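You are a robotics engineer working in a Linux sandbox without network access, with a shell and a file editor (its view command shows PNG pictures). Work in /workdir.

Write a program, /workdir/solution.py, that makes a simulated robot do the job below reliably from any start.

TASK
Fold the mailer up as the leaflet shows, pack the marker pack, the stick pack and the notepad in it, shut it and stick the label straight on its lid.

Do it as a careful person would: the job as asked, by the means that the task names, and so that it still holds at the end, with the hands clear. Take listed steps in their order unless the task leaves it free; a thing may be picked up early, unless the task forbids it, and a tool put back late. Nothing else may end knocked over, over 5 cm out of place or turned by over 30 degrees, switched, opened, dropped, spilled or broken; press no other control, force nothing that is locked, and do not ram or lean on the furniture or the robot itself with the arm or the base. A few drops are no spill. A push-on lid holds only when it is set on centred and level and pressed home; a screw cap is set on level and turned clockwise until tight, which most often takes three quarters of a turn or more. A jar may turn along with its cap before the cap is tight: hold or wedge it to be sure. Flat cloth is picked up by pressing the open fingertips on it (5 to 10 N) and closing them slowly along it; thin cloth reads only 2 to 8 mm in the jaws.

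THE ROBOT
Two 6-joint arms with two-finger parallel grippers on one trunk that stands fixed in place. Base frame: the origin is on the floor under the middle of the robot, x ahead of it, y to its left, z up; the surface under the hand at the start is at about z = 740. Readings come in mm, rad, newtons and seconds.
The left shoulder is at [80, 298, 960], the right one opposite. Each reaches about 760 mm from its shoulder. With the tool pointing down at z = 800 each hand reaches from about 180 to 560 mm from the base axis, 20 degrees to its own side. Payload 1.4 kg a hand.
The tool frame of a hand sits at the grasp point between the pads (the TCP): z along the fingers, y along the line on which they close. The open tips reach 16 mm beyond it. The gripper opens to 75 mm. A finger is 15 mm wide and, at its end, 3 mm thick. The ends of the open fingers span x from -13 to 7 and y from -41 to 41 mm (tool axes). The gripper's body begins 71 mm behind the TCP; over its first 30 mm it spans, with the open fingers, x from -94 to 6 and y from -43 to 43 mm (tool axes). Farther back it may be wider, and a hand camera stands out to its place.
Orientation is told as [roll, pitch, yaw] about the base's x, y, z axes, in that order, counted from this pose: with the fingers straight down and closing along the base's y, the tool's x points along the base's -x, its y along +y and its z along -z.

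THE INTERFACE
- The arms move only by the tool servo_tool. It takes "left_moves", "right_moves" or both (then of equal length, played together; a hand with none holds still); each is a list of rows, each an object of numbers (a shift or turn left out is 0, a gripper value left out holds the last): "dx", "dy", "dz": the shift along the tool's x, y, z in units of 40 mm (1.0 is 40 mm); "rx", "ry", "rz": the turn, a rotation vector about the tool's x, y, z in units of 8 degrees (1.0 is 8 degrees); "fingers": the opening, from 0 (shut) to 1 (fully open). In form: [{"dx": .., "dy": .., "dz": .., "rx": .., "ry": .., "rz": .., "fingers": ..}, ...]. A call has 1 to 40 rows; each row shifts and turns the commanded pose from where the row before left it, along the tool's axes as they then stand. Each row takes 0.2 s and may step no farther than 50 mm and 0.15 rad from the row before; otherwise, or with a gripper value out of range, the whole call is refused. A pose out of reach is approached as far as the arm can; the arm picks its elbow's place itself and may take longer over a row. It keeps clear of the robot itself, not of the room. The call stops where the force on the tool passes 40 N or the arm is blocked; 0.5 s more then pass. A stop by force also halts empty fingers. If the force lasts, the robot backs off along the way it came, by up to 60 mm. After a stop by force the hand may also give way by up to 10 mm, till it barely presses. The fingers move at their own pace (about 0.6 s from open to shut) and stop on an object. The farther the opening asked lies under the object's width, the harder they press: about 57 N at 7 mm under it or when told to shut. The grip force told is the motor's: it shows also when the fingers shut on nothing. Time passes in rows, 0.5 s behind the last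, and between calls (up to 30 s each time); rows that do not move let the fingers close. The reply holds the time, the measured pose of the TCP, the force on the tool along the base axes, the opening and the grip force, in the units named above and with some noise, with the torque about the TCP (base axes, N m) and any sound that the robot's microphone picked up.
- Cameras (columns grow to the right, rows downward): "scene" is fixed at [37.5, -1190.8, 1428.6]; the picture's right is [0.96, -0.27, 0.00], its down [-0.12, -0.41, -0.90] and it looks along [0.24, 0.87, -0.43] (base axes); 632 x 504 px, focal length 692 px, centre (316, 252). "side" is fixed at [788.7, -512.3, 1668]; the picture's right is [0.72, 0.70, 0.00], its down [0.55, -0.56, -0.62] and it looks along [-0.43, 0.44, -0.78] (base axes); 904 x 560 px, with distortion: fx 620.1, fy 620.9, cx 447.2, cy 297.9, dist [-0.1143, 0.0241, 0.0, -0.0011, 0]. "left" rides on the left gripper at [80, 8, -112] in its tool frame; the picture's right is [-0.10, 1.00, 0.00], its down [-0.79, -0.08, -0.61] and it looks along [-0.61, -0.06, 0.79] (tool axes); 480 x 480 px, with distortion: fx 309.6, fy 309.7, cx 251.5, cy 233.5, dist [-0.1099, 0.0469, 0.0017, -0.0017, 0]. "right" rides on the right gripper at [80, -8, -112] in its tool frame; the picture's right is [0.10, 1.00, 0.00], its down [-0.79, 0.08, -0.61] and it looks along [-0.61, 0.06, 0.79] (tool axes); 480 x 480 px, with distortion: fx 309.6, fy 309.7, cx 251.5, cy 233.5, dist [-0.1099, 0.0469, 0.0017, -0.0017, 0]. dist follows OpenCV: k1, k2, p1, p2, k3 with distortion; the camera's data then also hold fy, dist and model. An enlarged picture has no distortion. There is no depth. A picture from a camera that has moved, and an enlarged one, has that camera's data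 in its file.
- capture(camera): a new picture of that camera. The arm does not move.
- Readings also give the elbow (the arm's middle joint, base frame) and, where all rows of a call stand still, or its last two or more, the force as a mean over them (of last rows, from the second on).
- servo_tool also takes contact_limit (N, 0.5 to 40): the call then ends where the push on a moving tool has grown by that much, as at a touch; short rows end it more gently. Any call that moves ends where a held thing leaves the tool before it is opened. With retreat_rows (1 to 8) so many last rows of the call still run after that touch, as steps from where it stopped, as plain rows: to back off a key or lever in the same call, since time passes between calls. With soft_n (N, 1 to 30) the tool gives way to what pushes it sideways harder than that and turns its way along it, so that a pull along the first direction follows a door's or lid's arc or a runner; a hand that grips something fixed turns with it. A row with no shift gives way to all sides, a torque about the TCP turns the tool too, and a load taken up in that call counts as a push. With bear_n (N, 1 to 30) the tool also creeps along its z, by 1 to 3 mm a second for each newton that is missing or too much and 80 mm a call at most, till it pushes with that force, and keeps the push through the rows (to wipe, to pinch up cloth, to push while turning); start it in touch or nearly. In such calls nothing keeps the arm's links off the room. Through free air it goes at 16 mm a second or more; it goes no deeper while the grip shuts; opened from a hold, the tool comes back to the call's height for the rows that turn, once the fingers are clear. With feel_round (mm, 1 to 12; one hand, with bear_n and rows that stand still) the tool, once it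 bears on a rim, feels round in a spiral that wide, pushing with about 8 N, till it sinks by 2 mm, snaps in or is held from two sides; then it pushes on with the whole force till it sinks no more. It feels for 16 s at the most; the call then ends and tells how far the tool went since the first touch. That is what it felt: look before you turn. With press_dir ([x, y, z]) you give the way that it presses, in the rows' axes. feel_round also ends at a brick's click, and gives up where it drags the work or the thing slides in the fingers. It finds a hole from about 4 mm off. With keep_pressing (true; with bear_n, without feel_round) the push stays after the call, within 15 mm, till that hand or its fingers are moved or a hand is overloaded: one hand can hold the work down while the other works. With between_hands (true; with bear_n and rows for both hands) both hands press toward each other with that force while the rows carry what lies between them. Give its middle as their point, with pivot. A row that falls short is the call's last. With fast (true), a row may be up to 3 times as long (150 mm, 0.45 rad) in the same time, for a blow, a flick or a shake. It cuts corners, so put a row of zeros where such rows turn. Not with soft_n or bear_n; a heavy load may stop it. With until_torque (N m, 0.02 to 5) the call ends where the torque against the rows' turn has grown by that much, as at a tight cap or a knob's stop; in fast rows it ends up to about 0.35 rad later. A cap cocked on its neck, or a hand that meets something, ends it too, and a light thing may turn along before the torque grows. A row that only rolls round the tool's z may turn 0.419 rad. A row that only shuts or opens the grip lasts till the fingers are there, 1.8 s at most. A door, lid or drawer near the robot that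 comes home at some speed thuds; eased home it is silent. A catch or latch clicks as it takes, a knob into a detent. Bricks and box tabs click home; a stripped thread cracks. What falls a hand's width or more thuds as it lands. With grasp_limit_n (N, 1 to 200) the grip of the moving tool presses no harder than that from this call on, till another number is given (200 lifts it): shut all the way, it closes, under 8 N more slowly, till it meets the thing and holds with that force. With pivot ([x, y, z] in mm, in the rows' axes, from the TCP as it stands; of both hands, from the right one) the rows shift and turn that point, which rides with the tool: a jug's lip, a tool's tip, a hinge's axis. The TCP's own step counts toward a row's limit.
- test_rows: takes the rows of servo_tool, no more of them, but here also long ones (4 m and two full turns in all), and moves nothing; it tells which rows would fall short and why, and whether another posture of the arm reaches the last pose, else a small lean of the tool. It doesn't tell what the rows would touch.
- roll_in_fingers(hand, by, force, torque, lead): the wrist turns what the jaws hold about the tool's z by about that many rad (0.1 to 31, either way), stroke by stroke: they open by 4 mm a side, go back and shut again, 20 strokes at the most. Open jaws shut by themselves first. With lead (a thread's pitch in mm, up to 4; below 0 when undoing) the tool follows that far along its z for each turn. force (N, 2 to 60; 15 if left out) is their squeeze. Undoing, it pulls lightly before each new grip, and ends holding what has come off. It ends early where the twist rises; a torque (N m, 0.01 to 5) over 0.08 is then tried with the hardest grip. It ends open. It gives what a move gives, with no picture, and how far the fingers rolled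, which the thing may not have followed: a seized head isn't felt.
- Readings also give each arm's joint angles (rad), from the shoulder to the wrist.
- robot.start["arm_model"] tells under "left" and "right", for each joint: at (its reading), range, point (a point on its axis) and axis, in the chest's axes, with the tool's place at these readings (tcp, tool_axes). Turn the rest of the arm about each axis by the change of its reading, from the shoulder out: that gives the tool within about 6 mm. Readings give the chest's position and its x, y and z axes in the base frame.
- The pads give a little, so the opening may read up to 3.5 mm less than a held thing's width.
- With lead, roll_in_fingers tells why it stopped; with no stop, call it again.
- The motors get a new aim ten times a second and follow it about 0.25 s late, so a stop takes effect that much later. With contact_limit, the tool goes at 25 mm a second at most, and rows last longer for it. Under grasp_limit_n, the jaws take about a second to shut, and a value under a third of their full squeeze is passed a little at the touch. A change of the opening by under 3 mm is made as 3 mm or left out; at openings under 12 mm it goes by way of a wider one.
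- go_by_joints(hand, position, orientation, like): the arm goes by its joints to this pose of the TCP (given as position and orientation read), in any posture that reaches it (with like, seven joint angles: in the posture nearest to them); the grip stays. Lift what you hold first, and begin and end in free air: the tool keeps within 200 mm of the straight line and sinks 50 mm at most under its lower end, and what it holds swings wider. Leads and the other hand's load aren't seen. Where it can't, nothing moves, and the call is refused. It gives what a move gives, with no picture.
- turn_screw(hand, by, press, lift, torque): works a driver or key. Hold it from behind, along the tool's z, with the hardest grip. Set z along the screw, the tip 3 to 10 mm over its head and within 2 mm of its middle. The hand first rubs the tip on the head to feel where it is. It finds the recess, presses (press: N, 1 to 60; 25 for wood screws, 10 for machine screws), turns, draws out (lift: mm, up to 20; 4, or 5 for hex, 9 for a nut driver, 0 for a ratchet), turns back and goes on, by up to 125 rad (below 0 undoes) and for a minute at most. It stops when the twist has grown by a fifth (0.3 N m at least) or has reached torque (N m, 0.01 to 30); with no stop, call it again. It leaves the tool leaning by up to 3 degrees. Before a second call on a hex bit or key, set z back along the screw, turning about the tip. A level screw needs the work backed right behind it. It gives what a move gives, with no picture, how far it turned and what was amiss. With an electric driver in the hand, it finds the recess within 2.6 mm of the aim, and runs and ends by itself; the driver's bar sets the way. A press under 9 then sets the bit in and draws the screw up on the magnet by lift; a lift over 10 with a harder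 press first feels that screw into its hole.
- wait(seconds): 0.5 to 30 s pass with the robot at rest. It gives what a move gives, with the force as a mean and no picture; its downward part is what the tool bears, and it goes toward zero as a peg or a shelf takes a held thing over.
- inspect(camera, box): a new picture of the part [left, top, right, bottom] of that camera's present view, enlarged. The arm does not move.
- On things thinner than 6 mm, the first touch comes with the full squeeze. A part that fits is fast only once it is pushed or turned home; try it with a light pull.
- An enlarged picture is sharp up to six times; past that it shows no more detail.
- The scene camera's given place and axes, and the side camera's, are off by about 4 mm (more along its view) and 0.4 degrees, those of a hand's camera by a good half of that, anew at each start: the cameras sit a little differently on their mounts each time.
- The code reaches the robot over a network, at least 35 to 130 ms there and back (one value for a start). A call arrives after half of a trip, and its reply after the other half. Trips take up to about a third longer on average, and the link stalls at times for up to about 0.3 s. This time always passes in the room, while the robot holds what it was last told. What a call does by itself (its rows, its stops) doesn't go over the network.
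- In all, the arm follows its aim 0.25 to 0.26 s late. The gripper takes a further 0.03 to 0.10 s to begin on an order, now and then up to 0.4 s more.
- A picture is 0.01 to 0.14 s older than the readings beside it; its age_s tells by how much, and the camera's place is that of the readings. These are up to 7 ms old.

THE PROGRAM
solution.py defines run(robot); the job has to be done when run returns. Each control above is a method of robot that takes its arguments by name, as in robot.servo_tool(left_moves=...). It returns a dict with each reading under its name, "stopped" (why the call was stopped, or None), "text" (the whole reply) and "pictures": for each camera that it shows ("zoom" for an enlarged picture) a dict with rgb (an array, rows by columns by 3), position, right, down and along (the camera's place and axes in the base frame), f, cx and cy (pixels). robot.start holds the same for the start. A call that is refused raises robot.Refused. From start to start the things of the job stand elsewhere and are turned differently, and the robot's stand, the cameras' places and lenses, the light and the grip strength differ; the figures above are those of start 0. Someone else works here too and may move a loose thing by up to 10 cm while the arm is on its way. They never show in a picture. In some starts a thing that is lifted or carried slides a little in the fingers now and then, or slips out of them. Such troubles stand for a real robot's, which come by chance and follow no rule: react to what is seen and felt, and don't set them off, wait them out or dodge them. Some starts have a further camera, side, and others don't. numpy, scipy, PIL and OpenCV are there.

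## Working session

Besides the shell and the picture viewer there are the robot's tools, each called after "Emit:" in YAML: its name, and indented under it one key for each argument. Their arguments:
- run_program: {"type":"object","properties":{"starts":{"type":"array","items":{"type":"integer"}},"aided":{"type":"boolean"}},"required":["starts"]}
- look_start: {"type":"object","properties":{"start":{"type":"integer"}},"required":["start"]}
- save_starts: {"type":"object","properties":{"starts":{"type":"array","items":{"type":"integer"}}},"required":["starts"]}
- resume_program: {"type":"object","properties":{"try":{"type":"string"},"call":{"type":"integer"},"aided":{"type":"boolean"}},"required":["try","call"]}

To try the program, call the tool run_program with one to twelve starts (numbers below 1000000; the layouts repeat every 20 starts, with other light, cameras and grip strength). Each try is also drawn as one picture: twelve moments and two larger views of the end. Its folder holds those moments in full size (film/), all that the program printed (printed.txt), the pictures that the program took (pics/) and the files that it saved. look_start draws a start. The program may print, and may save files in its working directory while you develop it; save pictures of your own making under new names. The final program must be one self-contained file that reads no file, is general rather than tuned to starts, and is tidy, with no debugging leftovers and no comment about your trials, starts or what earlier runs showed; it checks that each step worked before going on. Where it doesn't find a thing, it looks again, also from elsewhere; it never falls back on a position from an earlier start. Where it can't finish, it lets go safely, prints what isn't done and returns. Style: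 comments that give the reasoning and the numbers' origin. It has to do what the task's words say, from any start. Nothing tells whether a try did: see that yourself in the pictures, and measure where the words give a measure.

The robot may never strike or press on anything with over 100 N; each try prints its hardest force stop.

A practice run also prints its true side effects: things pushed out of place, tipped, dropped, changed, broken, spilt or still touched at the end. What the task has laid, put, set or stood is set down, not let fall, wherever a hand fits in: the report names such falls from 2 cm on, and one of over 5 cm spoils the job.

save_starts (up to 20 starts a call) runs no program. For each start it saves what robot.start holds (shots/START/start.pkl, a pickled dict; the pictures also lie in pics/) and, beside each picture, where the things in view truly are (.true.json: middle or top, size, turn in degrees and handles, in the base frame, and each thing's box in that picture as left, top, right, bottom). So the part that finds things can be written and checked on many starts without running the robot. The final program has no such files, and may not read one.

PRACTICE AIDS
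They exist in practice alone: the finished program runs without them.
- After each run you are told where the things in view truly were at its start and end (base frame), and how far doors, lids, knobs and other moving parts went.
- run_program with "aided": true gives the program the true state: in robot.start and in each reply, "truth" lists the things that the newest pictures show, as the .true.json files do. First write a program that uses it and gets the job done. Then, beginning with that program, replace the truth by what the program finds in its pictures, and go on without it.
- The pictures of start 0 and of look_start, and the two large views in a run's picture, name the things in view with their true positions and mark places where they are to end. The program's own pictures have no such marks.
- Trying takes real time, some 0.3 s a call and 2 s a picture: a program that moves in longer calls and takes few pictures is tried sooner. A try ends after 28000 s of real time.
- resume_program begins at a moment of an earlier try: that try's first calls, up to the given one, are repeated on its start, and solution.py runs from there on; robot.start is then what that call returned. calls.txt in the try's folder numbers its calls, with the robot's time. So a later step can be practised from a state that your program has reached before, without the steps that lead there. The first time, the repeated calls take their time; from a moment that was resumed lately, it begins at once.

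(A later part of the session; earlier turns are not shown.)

```bash
cd /workdir; ls; wc -l src/*.py
```

```text
__pycache__
c1.py
c2.py
cal.pkl
calib0.py
dump.py
exp.py
k1.py
last.sh
lay.py
log.txt
mk.sh
mkx.sh
off.py
pics
rect.py
runs
sheet.py
shots
solution.py
src
start0
t1.py
v
  250 src/a_geo.py
  200 src/b_motion.py
   87 src/c_room.py
   72 src/dev.py
   33 src/dev2.py
  198 src/e_fold.py
  118 src/f_steps.py
  108 src/g_lid.py
   60 src/x_arm.py
   20 src/x_base.py
   24 src/x_kin.py
 1170 total
```

```bash
cd /workdir; cat src/a_geo.py src/b_motion.py
```

```text
import functools
import itertools
import re

import cv2
import numpy as np
from scipy import ndimage
from scipy.optimize import least_squares
from scipy.spatial.distance import cdist
from scipy.spatial.transform import Rotation

X, Y, Z = np.eye(3)
TABLE = 740.0                          # height of the table top
DOWN = np.diag([-1.0, 1.0, -1.0])      # tool axes at roll = pitch = yaw = 0
OTHER = {'left': 'right', 'right': 'left'}


def vec(*values):
    return np.array(values, float)


def unit(v):
    return v / np.linalg.norm(v)


def cos(degrees):
    return np.cos(np.radians(degrees))


def sin(degrees):
    return np.sin(np.radians(degrees))


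def turn(axis, degrees=None):
    """Rotation matrix about an axis, or of a rotation vector in rad."""
    axis = np.asarray(axis, float)
    return cv2.Rodrigues(axis if degrees is None else unit(axis) * np.radians(degrees))[0]


def turn_vector(rotation):
    return Rotation.from_matrix(rotation).as_rotvec()


def wrap(degrees):
    return (degrees + 180) % 360 - 180


# ---------------------------------------------------------------- the mailer

CARD = 3.0      # thickness; the creases turn about the middle of the card


def _both_halves(half):
    return half + [(-x, y) for x, y in half[::-1]]


def _panels():
    """The flat blank as measured in pictures from above: name -> (parent, point on the crease,
    crease axis, outline). The origin is the middle of the base, y points to the lid, and a
    positive angle lifts a panel off the table. A trailing + or - tells the side in x."""
    panels = {
        'base': (None, None, None, _both_halves([(103.4, -64.5), (103.4, 64)])),
        'front': ('base', (0, -64.5), -X, _both_halves([(100.5, -64.5), (100.5, -128.8)])),
        'back': ('base', (0, 64), X, _both_halves([(100.5, 64), (100.5, 129)])),
        'lid': ('back', (0, 129), X, _both_halves([(92.5, 129), (92.5, 253.8)])),
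        'flap': ('lid', (0, 253.8), X, _both_halves(
            [(87.7, 253.8), (87.7, 293), (85, 303), (78, 310.5), (68, 313.2)]))}
    ear = [(100.5, 67.2), (157, 67.2), (160.5, 71), (160.5, 111.5), (135, 124.5), (100.5, 126.8)]
    sides = {
        'front ear': ('front', ear[0][0], [(x, -y) for x, y in ear]),
        'back ear': ('back', ear[0][0], ear),
        'outer': ('base', 103.4, [(103.4, -65.6), (169, -65.6), (169, 65.6), (103.4, 65.6)]),
        'top': ('outer', 169, [(169, -62), (175.6, -62), (175.6, 62), (169, 62)]),
        'inner': ('top', 175.6, [(175.6, -62), (239.3, -59.5), (239.3, 59.5), (175.6, 62)]),
        'wing': ('lid', 92.5, [(92.5, 131), (102.6, 134.8), (116, 143.2), (129.3, 158.2),
                               (139.3, 171.5), (148.3, 185.5), (148.3, 228), (92.5, 247.5)])}
    for sign, mark in ((1, '+'), (-1, '-')):
        for name, (parent, crease, outline) in sides.items():
            panels[name + mark] = (parent + mark if parent in sides else parent, (sign * crease, 0),
                                   -sign * Y, [(sign * x, y) for x, y in outline])
    return panels


PANELS = _panels()


def named(part, side):
    return part + ('+' if side > 0 else '-')


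class Mailer:
    """Where the mailer stands and how far each crease is folded, in degrees."""

    worked = None       # a panel that the fingers are meant to touch

    def __init__(self, x, y, yaw, folds=None):
        self.x, self.y, self.yaw = x, y, yaw
        self.folds = dict.fromkeys(PANELS, 0.0) | (folds or {})

    def but(self, folds):
        return Mailer(self.x, self.y, self.yaw, self.folds | folds)

    def without(self, panel):
        box = self.but({})
        box.worked = panel
        return box

    @property
    def axes(self):
        return turn(Z, self.yaw)

    def at(self, x, y, z=0.0):
        """A point of the mailer's frame (z from the table up) in the base frame."""
        return vec(self.x, self.y, TABLE) + self.axes @ vec(x, y, z)

    def local(self, points):
        return (points - self.at(0, 0)) @ self.axes

    def frames(self):
        """For each panel (R, t): R @ (x, y, 0) + t is where its flat point (x, y) now is."""
        frames = {'base': (self.axes, self.at(0, 0, CARD / 2))}
        for name, (parent, point, axis, _) in PANELS.items():
            if parent:
                (rot, shift), own, point = frames[parent], turn(axis, self.folds[name]), vec(*point, 0)
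                frames[name] = rot @ own, shift + rot @ (point - own @ point)
        return frames


# ------------------------------------------------------------------ the arms

MOVING = [0, 1, 3, 4, 5, 6]      # of the seven joints that are read, the third is fixed
# How hard each joint holds its aim (N m/rad), from how far it gives under a known push.
STIFFNESS = vec(300, 330, 300, 15, 13, 7)
# How far friction keeps each joint behind its aim, from the readings after free moves.
FRICTION = np.radians([0.1, 0.28, 0.25, 1.1, 0.9, 0.95])


def _beads(a, b, radius_a, radius_b):
    """Spheres (x, y, z, radius) that fill a tapered rod."""
    count = int(np.linalg.norm(np.subtract(b, a)) / max(6, 0.7 * min(radius_a, radius_b))) + 2
    return np.linspace([*a, radius_a], [*b, radius_b], count)


@functools.cache
def gripper_spheres(side, gap):
    """The gripper in its tool frame: two triangular blades, the body and the camera."""
    parts = [_beads((-82, y, -86), (-6, y, -86), 15, 15) for y in (-30, 0, 30)]
    for s in (-1, 1):
        y = s * gap / 2
        parts += [_beads((tip, y + 2 * s, 13), (root, y + 13 * s, -68), 3, 13)
                  for tip, root in ((3, -5), (-3, -42), (-4, -80))]
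    camera = (92, 8 if side == 'left' else -8, -123)
    return np.vstack(parts + [_beads((-14, 0, -135), camera, 8, 8), [[*camera, 20]]])


class Chain:
    """Kinematics of one arm, from the model that the robot gives at the start."""

    def __init__(self, start, side):
        model, chest = start['arm_model'][side], vec(*start['chest position'])
        self.side, self.load = side, np.zeros((0, 4))        # load: spheres of what the jaws carry
        self.zero = vec(*model['at'])[MOVING]
        self.limits = np.array(model['range'])[MOVING]
        self.points = np.array(model['point'])[MOVING] + chest
        self.axes = np.array([unit(vec(*model['axis'][i])) for i in MOVING])
        self.tcp = vec(*model['tcp']) + chest
        self.tool = Rotation.from_matrix(np.array(model['tool_axes']).T).as_matrix()

    def links(self, q):
        rot, shift, points, axes = np.eye(3), np.zeros(3), [], []
        for point, axis, angle in zip(self.points, self.axes, q - self.zero):
            points.append(rot @ point + shift)
            axes.append(rot @ axis)
            own = turn(axis * angle)
            rot, shift = rot @ own, shift + rot @ (point - own @ point)
        return rot @ self.tcp + shift, rot @ self.tool, np.array(points), np.array(axes)

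    def pose(self, q):
        return self.links(q)[:2]

    def solve(self, position, rotation, q):
        """Joint angles near q for a pose, and the miss in mm (a radian counts as 200 mm)."""
        for _ in range(60):
            p, rot, points, axes = self.links(q)
            error = np.r_[position - p, 200 * cv2.Rodrigues(rotation @ rot.T)[0].ravel()]
            if np.abs(error).max() < 0.02:
                break
            jac = np.r_[np.cross(axes, p - points).T, 200 * axes.T]
            step = np.linalg.solve(jac.T @ jac + 25 * np.eye(6), jac.T @ error)
            q = np.clip(q + step * min(1, 0.4 / np.abs(step).max()), *self.limits.T)
        return q, np.linalg.norm(error)

    def give(self, q, point, force):
        """How far the joints give when the tool pushes with this force at this point."""
        _, _, points, axes = self.links(q)
        return np.cross(axes, point - points) @ force / 1000 / STIFFNESS

    def spheres(self, q, gap):
        """The whole arm as spheres: gripper, roll motor, wrist motor and bracket, both links."""
        p, rot, points, axes = self.links(q)
        hand = np.vstack([self.load, gripper_spheres(self.side, 5 * int(np.ceil(max(gap, 0) / 5)))])
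        hand[:, :3] = hand[:, :3] @ rot.T + p
        wrist = p + rot @ vec(-44, 0, -166)
        outward = unit(points[4] - wrist)
        # The forearm is cranked: it starts 60 mm beside the elbow and is 245 mm long.
        crank = points[3] + turn(axes[2], 13.8) @ unit(points[2] - points[3]) * 245
        return np.vstack([hand, _beads(p + rot @ vec(-44, 0, -120), wrist, 32, 32),
                          _beads(wrist, wrist + 55 * outward, 35, 37), _beads(wrist + 35 * outward, points[3], 36, 45),
                          _beads(points[3], crank, 38, 38), _beads(points[2], points[1], 38, 38)])


def sphere_gap(a, b):
    return (cdist(a[:, :3], b[:, :3]) - a[:, None, 3] - b[None, :, 3]).min()


def outline_distance(points, outline):
    """Distance of 2-D points from a convex outline; 0 inside it."""
    a = np.array(outline, float)
    edge = np.roll(a, -1, 0) - a
    rel = points[:, None] - a
    along = np.clip((rel * edge).sum(2) / (edge * edge).sum(1), 0, 1)
    side = edge[:, 0] * rel[..., 1] - edge[:, 1] * rel[..., 0]
    outside = (side > 0).any(1) & (side < 0).any(1)
    return np.linalg.norm(rel - along[..., None] * edge, axis=2).min(1) * outside


def panel_gaps(spheres, mailer):
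    gaps = {}
    for name, (rot, shift) in mailer.frames().items():
        if name == mailer.worked:
            continue
        local = (spheres[:, :3] - shift) @ rot
        gaps[name] = (np.hypot(outline_distance(local[:, :2], PANELS[name][3]), local[:, 2])
                      - spheres[:, 3] - CARD / 2).min()
    return gaps




class Block:
    """A box-shaped thing that stands on the table; its first size lies along the heading yaw."""

    def __init__(self, x, y, yaw, size):
        self.x, self.y, self.yaw, self.size = x, y, yaw, vec(*size)

    axes, at, local = Mailer.axes, Mailer.at, Mailer.local

    def gap(self, spheres):
        beyond = np.abs(self.local(spheres[:, :3]) - self.size[2] / 2 * Z) - self.size / 2
        return (np.linalg.norm(np.maximum(beyond, 0), axis=1) - spheres[:, 3]).min()
class Aim:
    """A place for one hand: the tool has the axes `rot`, its fingers are `gap` mm apart, and the
    end of one finger (`finger` = -1 or 1 along the tool's y; 0 is midway between the two) is at
    `at`. The hand pushes with the force `push`, at a point that lies `lever` from that end."""

    def __init__(self, at, rot, gap=0.0, finger=0, push=(0, 0, 0), lever=(0, 0, 0)):
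        self.at, self.rot, self.gap, self.finger = np.array(at, float), rot, gap, finger
        self.push, self.lever = np.array(push, float), np.array(lever, float)

    def but(self, by=(0, 0, 0), **changes):
        new = Aim(**(vars(self) | changes))
        new.at = new.at + by
        return new

    @property
    def tcp(self):
        return self.at - self.rot @ vec(0, self.finger * max(self.gap, 0) / 2, 16)

    def seen_from(self, finger):
        return self.but(self.rot[:, 1] * (finger - self.finger) * max(self.gap, 0) / 2, finger=finger)

    def toward(self, goal, share):
        own = self.seen_from(goal.finger)
        mix = lambda a, b: a + share * (b - a)
        rot = own.rot @ turn(share * turn_vector(own.rot.T @ goal.rot))
        return Aim(mix(own.at, goal.at), rot, mix(own.gap, goal.gap), goal.finger, mix(own.push, goal.push),
                   mix(own.lever, goal.lever))


class Arm:
    """One arm: what it was last told, what it reads, and how its readings are off."""

    def __init__(self, start, side):
        self.side, self.chain = side, Chain(start, side)
        self.offset = np.zeros(6)        # true joint angles minus those read
        self.shift = np.zeros(3)         # what the offsets leave over at the present work
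        self.read(start)
        self.rest()

    def read(self, reply):
        get = lambda name: reply[f'{self.side}_{name}']
        self.reading = vec(*get('position')), Rotation.from_euler('xyz', get('orientation')).as_matrix() @ DOWN
        self.q = vec(*get('joint angles'))[MOVING]
        self.force, self.gap = vec(*get('force')), get('opening')

    def rest(self, gap=None):
        """At the start, and after a stop, the command lies where the tool is."""
        self.told, self.aim = self.reading, self.here().but(gap=self.gap if gap is None else gap)
        self.wanted, self.drag = self.joints_for(self.aim, self.q)[0], np.zeros(6)

    def true_pose(self):
        q, _ = self.chain.solve(*self.reading, self.q)
        position, rot = self.chain.pose(q + self.offset)
        return position + self.shift, rot

    def here(self, finger=0):
        position, rot = self.true_pose()
        return Aim(position + 16 * rot[:, 2], rot, self.gap).seen_from(finger)

    def joints_for(self, aim, near=None):
        """Joint angles for an aim and their miss: near the given ones if that reaches it, else
        from a half-bent arm that points at the aim."""
        found = [] if near is None else [self.chain.solve(aim.tcp - self.shift, aim.rot, near)]
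        if not found or found[0][1] > 1:
            way = aim.at - self.chain.points[0]
            q = np.r_[np.arctan2(way[1], way[0]) * self.chain.axes[0, 2], np.radians([35, 100, 45, 90, 0])]
            found.append(self.chain.solve(aim.tcp - self.shift, aim.rot, q))
        return min(found, key=lambda result: round(result[1] / 3))

    def postures(self, aims):
        """For each aim the joint angles as they stand and as they are told, which differ under a
        push; None if an aim is out of reach."""
        postures, q = [], None
        low, high = self.chain.limits.T
        for aim in aims:
            q, miss = self.joints_for(aim, q)
            asked = q + self.chain.give(q, aim.at + aim.lever, aim.push)
            if miss > 1 or (asked < low + 0.05).any() or (asked > high - 0.05).any():
                return None
            postures.append((q, asked))
        return postures

    def room(self, aims):
        """Spheres of all that the arm fills at these aims. The robot keeps the told poses apart."""
        return np.vstack([self.chain.spheres(q, aim.gap) for aim, pair in zip(aims, self.postures(aims) or [])
                          for q in pair[:1 + aim.push.any()]] + [self.chain.spheres(self.joints_for(aims[0])[0], aims[0].gap)])

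    def between(self, start, goal):
        """Aims up to a goal, at most 30 mm apart. The tool turns as it does when the joints turn
        evenly, so it never passes the end of the wrist's range."""
        q0, q1 = self.joints_for(start)[0], self.joints_for(goal)[0]
        count = int(max(np.abs(q1 - q0).max() / 0.13, np.linalg.norm(goal.tcp - start.tcp) / 30)) + 1
        aims = []
        for share in np.arange(1, count) / count:
            rot = self.chain.pose(q0 + share * (q1 - q0))[1]
            aims.append(Aim(start.tcp + share * (goal.tcp - start.tcp) + 16 * rot[:, 2], rot,
                            start.gap + share * (goal.gap - start.gap)))
        return aims + [goal]

    def spheres(self):
        return self.chain.spheres(self.q + self.offset, self.gap)

    def command(self, aim):
        """The pose to ask for. It lies beyond the aim by what the soft joints give under the push
        and by what friction holds each one back in the way that it is turning."""
        q, _ = self.joints_for(aim, self.wanted)
        self.drag, self.wanted = np.clip(self.drag + 2 * (q - self.wanted), -FRICTION, FRICTION), q
        asked = q - self.offset + self.drag + self.chain.give(q, aim.at + aim.lever, aim.push)
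        return self.chain.pose(np.clip(asked, *self.chain.limits.T))


def _rows_needed(a, b, step, degrees):
    return max(1, int(np.ceil(max(np.linalg.norm(b[0] - a[0]) / step,
                                  np.degrees(np.linalg.norm(turn_vector(a[1].T @ b[1]))) / degrees) - 1e-6)))


class Rig:
    """The robot, moved by aims in the true base frame."""

    def __init__(self, robot):
        self.robot = robot
        self.arms = {side: Arm(robot.start, side) for side in OTHER}
        self.reply, self.clicks = robot.start, 0

    def take(self, reply):
        self.reply = reply
        self.clicks += reply['text'].count('click')
        for arm in self.arms.values():
            arm.read(reply)
        return reply

    def move(self, paths, step=40, degrees=7.5, carrying=False, **options):
        """Leads each hand through its list of aims; lists for both hands are played together.
        step and degrees are the most that an aim advances in a row of 0.2 s."""
        paths = {side: [path] if isinstance(path, Aim) else list(path) for side, path in paths.items()}
        arms = {side: self.arms[side] for side in paths}
        rows, heading_for = {side: [] for side in paths}, []
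        for index in range(max(map(len, paths.values()))):
            goals = {side: path[min(index, len(path) - 1)] for side, path in paths.items()}
            count = max(_rows_needed((arms[side].aim.tcp, arms[side].aim.rot), (goal.tcp, goal.rot), step, degrees)
                        for side, goal in goals.items())
            for share in np.arange(1, count + 1) / count:
                ends = {}
                for side, arm in arms.items():
                    aim = arm.aim.toward(goals[side], share)
                    ends[side] = arm.command(aim), aim.gap
                # A change of push moves the command as well: keep that within a row's limits.
                parts = max(_rows_needed(arms[side].told, pose, max(min(45, 1.3 * step), 10), 8.2)
                            for side, (pose, _) in ends.items())
                for side, (pose, gap) in ends.items():
                    rows[side] += self._rows(arms[side].told, pose, parts, gap)
                    arms[side].told = pose
                heading_for += [index] * parts
            for side, arm in arms.items():
                arm.aim = goals[side]
        for first in range(0, len(next(iter(rows.values()))), 40):
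            self.take(self.robot.servo_tool(**{f'{side}_moves': own[first:first + 40]
                                               for side, own in rows.items()}, **options))
            stop = self.reply['stopped']
            if stop:
                # A stop sets the commands of both hands to where they are: the idle one bears down again.
                idle = {side: arm.aim for side, arm in self.arms.items() if side not in paths and arm.aim.push.any()}
                for arm in self.arms.values():
                    arm.rest(arm.aim.gap)
                row = re.search(r'row (\d+)', self.reply['text'])
                if idle:
                    self.move(idle, step=15)
                if carrying or 'left the tool' not in stop or not row:
                    return False
                # Card that glides out of the jaws is no mishap.
                index = heading_for[first + int(row[1]) - 1]
                return self.move({side: path[min(index, len(path) - 1):] for side, path in paths.items()},
                                 step, degrees, **options)
        return True

    @staticmethod
    def _rows(start, end, count, gap):
        spin = turn_vector(start[1].T @ end[1]) / count
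        rows = []
        for i in range(count):
            shift = (start[1] @ turn(spin * i)).T @ (end[0] - start[0]) / count
            values = [*shift / 40, *np.degrees(spin) / 8, np.clip(gap / 75, 0, 1)]
            rows.append(dict(zip(('dx', 'dy', 'dz', 'rx', 'ry', 'rz', 'fingers'), map(float, values))))
        return rows

    def go(self, side, *aims, **options):
        return self.move({side: aims}, **options)

    def wait(self, seconds):
        self.take(self.robot.wait(seconds=seconds))

    def touch(self, side, aim, depth=14, force=6):
        """Lowers the fingers in 2 mm steps from the aim till they bear on something. Returns the
        aim at that height, or None. The force reading holds up to 5 N of joint friction."""
        arm = self.arms[side]
        for down in range(0, depth + 1, 2):
            self.go(side, aim.but(-down * Z), step=15)
            if arm.force[2] > force:
                return aim.but(at=vec(*aim.at[:2], arm.here(aim.finger).at[2] + 0.08 * arm.force[2]))
        return None
```

```bash
cd /workdir; cat src/c_room.py src/e_fold.py
```

```text
# ------------------------------------------------------- finding room to move

CHEST = (130, 370, 870, 930)      # the plate that carries the arms: front, half width, bottom, top


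def tool_axes(closing, pointing):
    z = unit(pointing)
    y = unit(closing - z * (closing @ z))
    return np.column_stack([np.cross(y, z), y, z])


def leaning(toward, degrees):
    """A direction that points down and leans by so many degrees toward a level one."""
    return sin(degrees) * toward - cos(degrees) * Z


class Room:
    """What stands on the table, and ways for an arm between it."""

    def __init__(self, rig):
        self.rig = rig
        self.box = None
        self.things = {}        # name -> Block
        self.holding = {}       # side -> the aim at which that hand holds the mailer

    def gap(self, spheres, boxes):
        """The least distance of an arm from the table, the chest, the things and the mailer in
        each of these states."""
        x, y, z, r = spheres.T
        hand = z < TABLE + 300
        chest = np.linalg.norm(np.maximum(0, [x - CHEST[0], abs(y) - CHEST[1], CHEST[2] - z, z - CHEST[3]]), axis=0) - r
        gaps = [(z - r).min() - TABLE, chest[:-12].min()]
        if hand.any():
            gaps += [min(panel_gaps(spheres[hand], box).values()) for box in boxes]
            gaps += [thing.gap(spheres[hand]) for thing in self.things.values()]
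        return min(gaps)

    def clearance(self, side, aims, boxes=(), other=None, touching=45):
        """The least gap at these aims, the last mm of the fingers aside; -inf out of reach. From
        the spheres of the other arm the robot itself keeps some 15 mm."""
        arm = self.rig.arms[side]
        postures = arm.postures(aims)
        if postures is None:
            return -np.inf
        gaps = []
        for aim, (q, asked) in zip(aims, postures):
            spheres = arm.chain.spheres(q, aim.gap)
            gaps.append(self.gap(spheres[(spheres[:, :3] - aim.at) @ aim.rot[:, 2] < -touching] if touching else spheres, boxes))
            if other is not None:
                told = [arm.chain.spheres(asked, aim.gap)] if aim.push.any() else []
                gaps.append(sphere_gap(np.vstack([spheres] + told), other) - 15)
        return min(gaps)

    def park(self, side, gap=None):
        """A place out to the hand's own side, above all that stands on the table."""
        arm = self.rig.arms[side]
        return Aim((290, 330 if side == 'left' else -330, TABLE + 170), DOWN, arm.aim.gap if gap is None else gap)

    @staticmethod
    def in_way(idle, arm, aims):
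        return any(sphere_gap(arm.chain.spheres(arm.joints_for(aim)[0], aim.gap), idle.spheres()) < 30 for aim in aims)

    def travel(self, side, goal, margin=14, make_way=True):
        """Takes a hand through free air to a goal: straight, over the top or by way of its own
        side, whichever comes first with that margin, or else has the most room."""
        arm, other = self.rig.arms[side], self.rig.arms[OTHER[side]]
        start, park = arm.aim.but(push=0 * Z), self.park(side, goal.gap)
        up = lambda aim, height: aim.but(max(0, TABLE + height - aim.at[2]) * Z)
        front = lambda aim: aim.but(-60 * X + 30 * Z)
        ways = [[], [up(start, 90), up(goal, 90)], [up(start, 150), up(goal, 150)], [front(start), front(goal)],
                [park], [up(start, 130), park, up(goal, 130)], [front(start), park, front(goal)],
                [up(start, 270), up(goal, 270)], [park, up(goal, 270)], [up(start, 270), park]]
        if make_way and other.side not in self.holding and self.in_way(other, arm, arm.between(start, goal)):
            self.travel(other.side, self.park(other.side), make_way=False)
        others, best = other.spheres(), (-np.inf, None)
        ends = min(margin, *[self.clearance(side, [aim], [self.box], others, 0) - 2 for aim in (start, goal)])
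        for way in ways:
            path = [aim for a, b in zip([start] + way, way + [goal]) for aim in arm.between(a, b)]
            room = self.clearance(side, path, [self.box], others, 0)
            if room > best[0] or best[1] is None:
                best = room, path
            if room >= ends:
                break
        self.travelled = best[0], ways.index(way)
        return self.rig.move({side: best[1]})


# ------------------------------------------------------------------- folding

HAND = {-1: 'left', 1: 'right'}       # the hand on each side of the mailer's x
SIGN = {'left': -1, 'right': 1}
SETTING = 8                           # seconds that a crease takes to set while it is held


class Crease:
    """The crease of a panel where it now lies: `out` points along the unfolded panel and `up` is
    the side that it folds to. `along` picks a place on the crease, as on the flat blank."""

    def __init__(self, box, name, along):
        parent, point, axis, _ = PANELS[name]
        rot, shift = box.frames()[parent]
        self.origin = rot @ (vec(*point, 0) * (1 - abs(axis)) + along * abs(axis)) + shift
        self.axis, self.up = rot @ axis, rot[:, 2]
        self.out = np.cross(self.up, self.axis)

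    def radial(self, angle):
        return cos(angle) * self.out + sin(angle) * self.up

    def at(self, angle, radius):
        return self.origin + radius * self.radial(angle)

    def force(self, angle, inward, onward=0.0):
        return onward * self.radial(angle + 90) - inward * self.radial(angle)

    def angle(self, point):
        return np.degrees(np.arctan2((point - self.origin) @ self.up, (point - self.origin) @ self.out))

    def radius(self, point):
        return np.linalg.norm(np.cross(point - self.origin, self.axis))


class Folder:
    def __init__(self, rig, room):
        self.rig, self.room = rig, room
        self.holding = room.holding

    @property
    def box(self):
        return self.room.box

    def best(self, side, plans, boxes=(), others=None):
        """Of several lists of aims for one job, the one with the most room."""
        rooms = [self.room.clearance(side, plan, boxes, others) for plan in plans]
        return plans[int(np.argmax(rooms))], max(rooms)

    def hold(self, side, spots, work, boxes=(), force=24, sideways=0 * Z):
        """Presses the mailer on the table with shut fingers at one of these spots, leaning away
        from the aims `work` of the other hand."""
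        box, other = self.box, self.rig.arms[OTHER[side]].room(work)

        def aim(x, y, lean, way, camera):
            rot = box.axes @ turn(vec(sin(way), -cos(way), 0), lean) @ turn(Z, camera - 180) @ DOWN
            return Aim(box.at(x, y, CARD), rot, push=sideways - force * Z)

        def worth(choice):      # 25 mm are room enough; an upright hand presses more steadily
            return min(self.room.clearance(side, [aim(*choice)], [box, *boxes], other), 25) - choice[2] / 10

        leans = [(0, 0), *itertools.product((20, 38), range(0, 360, 45))]
        choice = max((vec(*spot, *lean, camera) for spot in spots for lean in leans for camera in range(180, 361, 45)), key=worth)
        for _ in range(2):
            choice = max((choice + vec(0, 0, 6, 16, 16) * (0, 0, *step) for step in itertools.product((0, -1, 1), repeat=3)), key=worth)
        self.held_room = worth(choice) + choice[2] / 10
        aim = aim(*choice).but(push=0 * Z)
        self.room.travel(side, aim.but(25 * Z))
        self.press({side: aim}, force)

    def let_go(self, *sides):
        aims = {side: self.holding.pop(side).but(push=0 * Z) for side in sides}
        self.rig.move({side: [aim.but(4 * Z), aim.but(30 * Z)] for side, aim in aims.items()}, step=20)

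    def pad(self, crease, lean, finger, pitch=0.0):
        """Tool axes that turn the pad of one finger toward the crease, the tip ahead. A pitch
        along the crease, away from the robot, lengthens the reach."""
        rot = tool_axes(finger * crease.out, leaning(-crease.out, lean))
        rot = tool_axes(finger * crease.out, cos(pitch) * rot[:, 2] + sin(pitch) * np.sign(crease.axis[0]) * crease.axis)
        return rot

    def peel_path(self, crease, length, push, finger, top=28, gap=75):
        rot = self.pad(crease, 6 if gap > 60 else 10, finger)
        at = lambda angle, radius, *force: Aim(crease.at(angle, radius) - CARD / 2 * Z, rot, gap, finger,
                                               crease.force(angle, *force))
        return [at(0, length + 10, 0), at(0, length, min(push, 8), -6), at(0, length, push, -5), at(0, length, push),
                *[at(angle, length, push, push / 4) for angle in np.linspace(0, top, int(top / 14) + 1)[1:]]]

    def fold_path(self, crease, length, start, end, finger, gap=75, pitch=0):
        """Wedges the pad under the raised edge, which rides 12 mm above the tip, and goes on with
        the tip on the panel's face."""
        aims = []
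        for angle in [start, *range(int(start) + 12, end, 14), end]:
            rot = self.pad(crease, np.interp(angle, (60, 120), (24, 10)), finger, np.interp(angle, (30, 90), (0, pitch)))
            at = crease.at(angle, length) + 12 * rot[:, 2] if angle < 66 else crease.at(angle, length - 14)
            at[2] = max(at[2], TABLE + 3)
            aims.append(Aim(at + CARD / 2 * crease.radial(angle - 90), rot, np.interp(angle, (90, 140), (gap, min(gap, 55))), finger,
                            crease.force(angle, np.interp(angle, (30, 65), (3, 0)), 2)))
        return [aims[0].but(15 * crease.out, push=0 * Z)] + aims

    def lift_path(self, crease, finger):
        """Wedges the pad under a side flap's peeled edge and pushes the flap upright. It curls on
        the way, so the tip draws in."""
        def aim(angle, radius, lean, push):
            return Aim(crease.at(angle, radius), self.pad(crease, lean, finger), 75, finger, crease.force(angle, push, push))
        return [aim(0.5, 152, 26, 0), aim(0.5, 128, 26, 2), aim(10, 122, 26, 1.5), aim(25, 116, 26, 1), aim(45, 108, 22, 1),
                aim(65, 98, 15, 1), aim(82, 90, 8, 1)]

    def peel(self, side, path, crease, against=0.0, seconds=3):
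        """Lifts an edge off the table by the friction of a pad that pushes against it."""
        rig, holder = self.rig, OTHER[side]
        self.room.travel(side, path[0].but(20 * Z))
        floor = rig.touch(side, path[0].but(5 * Z), force=7)
        if floor is None:
            return
        path = [aim.but(floor.at - path[0].at) for aim in path]
        held = self.holding[holder]
        rig.go(side, path[1], step=8)
        rig.move({side: path[2], holder: held.but(push=held.push + against * crease.out)}, step=10)
        rig.move({side: path[3:], holder: [held.but(push=held.push + against * crease.out * (aim.push @ crease.out) / (path[2].push @ crease.out)) for aim in path[3:]]}, step=10)
        rig.wait(seconds)
        clear = path[-1].but(12 * crease.out, push=0 * Z)
        rig.move({side: [clear, clear.but(at=path[0].at + 12 * crease.out + max(12, 0.6 * (clear.at[2] - TABLE)) * Z)], holder: held}, step=20)

    def press(self, aims, force):
        """Brings fingertips that stand over the card down on it with this force. The height is
        known to about 5 mm and an arm gives 1 mm for 2.5 N, so that goes in steps."""
        self.rig.move({side: aim.but(-3 * Z) for side, aim in aims.items()}, step=15)
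        for _ in range(2):
            self.rig.move({side: aim.but(push=-force * Z) for side, aim in aims.items()}, step=15)
            aims = {side: aim.but(np.clip((self.rig.arms[side].force[2] - force) / 2.5, -4, 4) * Z)
                    for side, aim in aims.items()}
        self.holding |= {side: aim.but(push=-force * Z) for side, aim in aims.items()}

    def slide(self, poses, spots):
        """Slides the blank through these poses under a fingertip of each hand."""
        rig, force = self.rig, 10
        rot = turn(Y, -15) @ DOWN
        aims = {side: Aim(self.box.at(*spot, CARD), rot) for side, spot in spots.items()}
        for side, aim in aims.items():
            self.room.travel(side, aim.but(25 * Z))
        self.press(aims, force)
        paths = {}
        for side, spot in spots.items():
            held = self.holding[side]
            shifts = [pose.at(*spot) - self.box.at(*spot) for pose in poses]
            ways = np.diff([0 * Z] + shifts, axis=0)
            paths[side] = [held.but(shift, push=held.push + 0.3 * force * way / max(np.linalg.norm(way), 3))
                           for shift, way in zip(shifts, ways)]
            self.holding[side] = paths[side][-1]
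        rig.move(paths, step=15)
        self.let_go(*spots)

    def twist_path(self, crease, radius, angles, slant, finger):
        """The jaws hold a panel at this radius and turn it. They point along the crease, downward,
        slanted toward the crease by so many degrees."""
        along = crease.axis * -np.sign(crease.axis[2] or 1)
        aims = []
        for angle in angles:
            rot = tool_axes(finger * crease.radial(angle + 90), cos(slant) * along - sin(slant) * crease.radial(angle))
            aims.append(Aim(crease.at(angle, radius) + 16 * rot[:, 2], rot, -10))
        return aims

    def raise_path(self, sign, start, end, last=37):
        """The jaws hold a standing back ear and turn it, and with it the back wall, about the
        wall's crease. The tool ends at the tilt `last`; past 40 degrees its camera would meet the
        front wall."""
        aims = []
        for angle in np.linspace(start, end, int((end - start) / 8) + 2):
            box = self.box.but({'back': angle})
            tcp = Crease(box, named('back ear', sign), 104).at(92, 42)
            rot = tool_axes(-box.axes[:, 0], leaning(box.axes[:, 1], last + angle - end))
            aims.append(Aim(tcp + 16 * rot[:, 2] + 12 * box.axes[:, 1] * (angle > start), rot, -10, push=-3 * Z * (angle > start)))
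        return aims

    def roll_path(self, sign):
        """The back of the inner finger curls a side flap and tips it over the ears while the outer
        finger raises its outer wall; then the inner finger turns the inner wall down. The tool ends
        tilted so far that the edge of its body, 87 mm behind the tips, can press on the roll."""
        box = self.box
        outward, ahead = sign * box.axes[:, 0], box.axes[:, 1]

        def aim(x, z, lean, pitch, gap, push=0.0):
            rot = turn(ahead, sign * lean) @ tool_axes(-box.axes[:, 0], leaning(ahead, pitch))
            return Aim(box.at(sign * x, 34, z), rot, gap, sign, -push * outward)

        return [aim(245, 34, 45, 40, 10), aim(212, 42, 45, 40, 10, 1), aim(180, 66, 45, 42, 20, 1), aim(149, 90, 45, 46, 36, 1),
                aim(108, 101, 45, 50, 46, 1), aim(78, 98, 45, 50, 52, 2), aim(62, 85, 40, 50, 60, 2), aim(57, 66, 22, 50, 54, 1),
                aim(61, 50, 5, 50, 46), aim(70, 38, 0, 50, 36), aim(84, 31, 0, 50, 22), aim(94, 29, 0, 50, 13)]

    def bear(self, side, aim, force, tries=6):
        """Goes on down from an aim, 2 mm at most a step, till the hand bears with this force."""
        arm = self.rig.arms[side]
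        for share in np.minimum(1, -aim.push[2] / force + np.arange(1, tries + 1) / 3):
            aim = aim.but(np.clip((arm.force[2] + aim.push[2]) / 4, -2, 2) * Z, push=-share * force * Z)
            self.rig.go(side, aim, step=6)
        return aim
```

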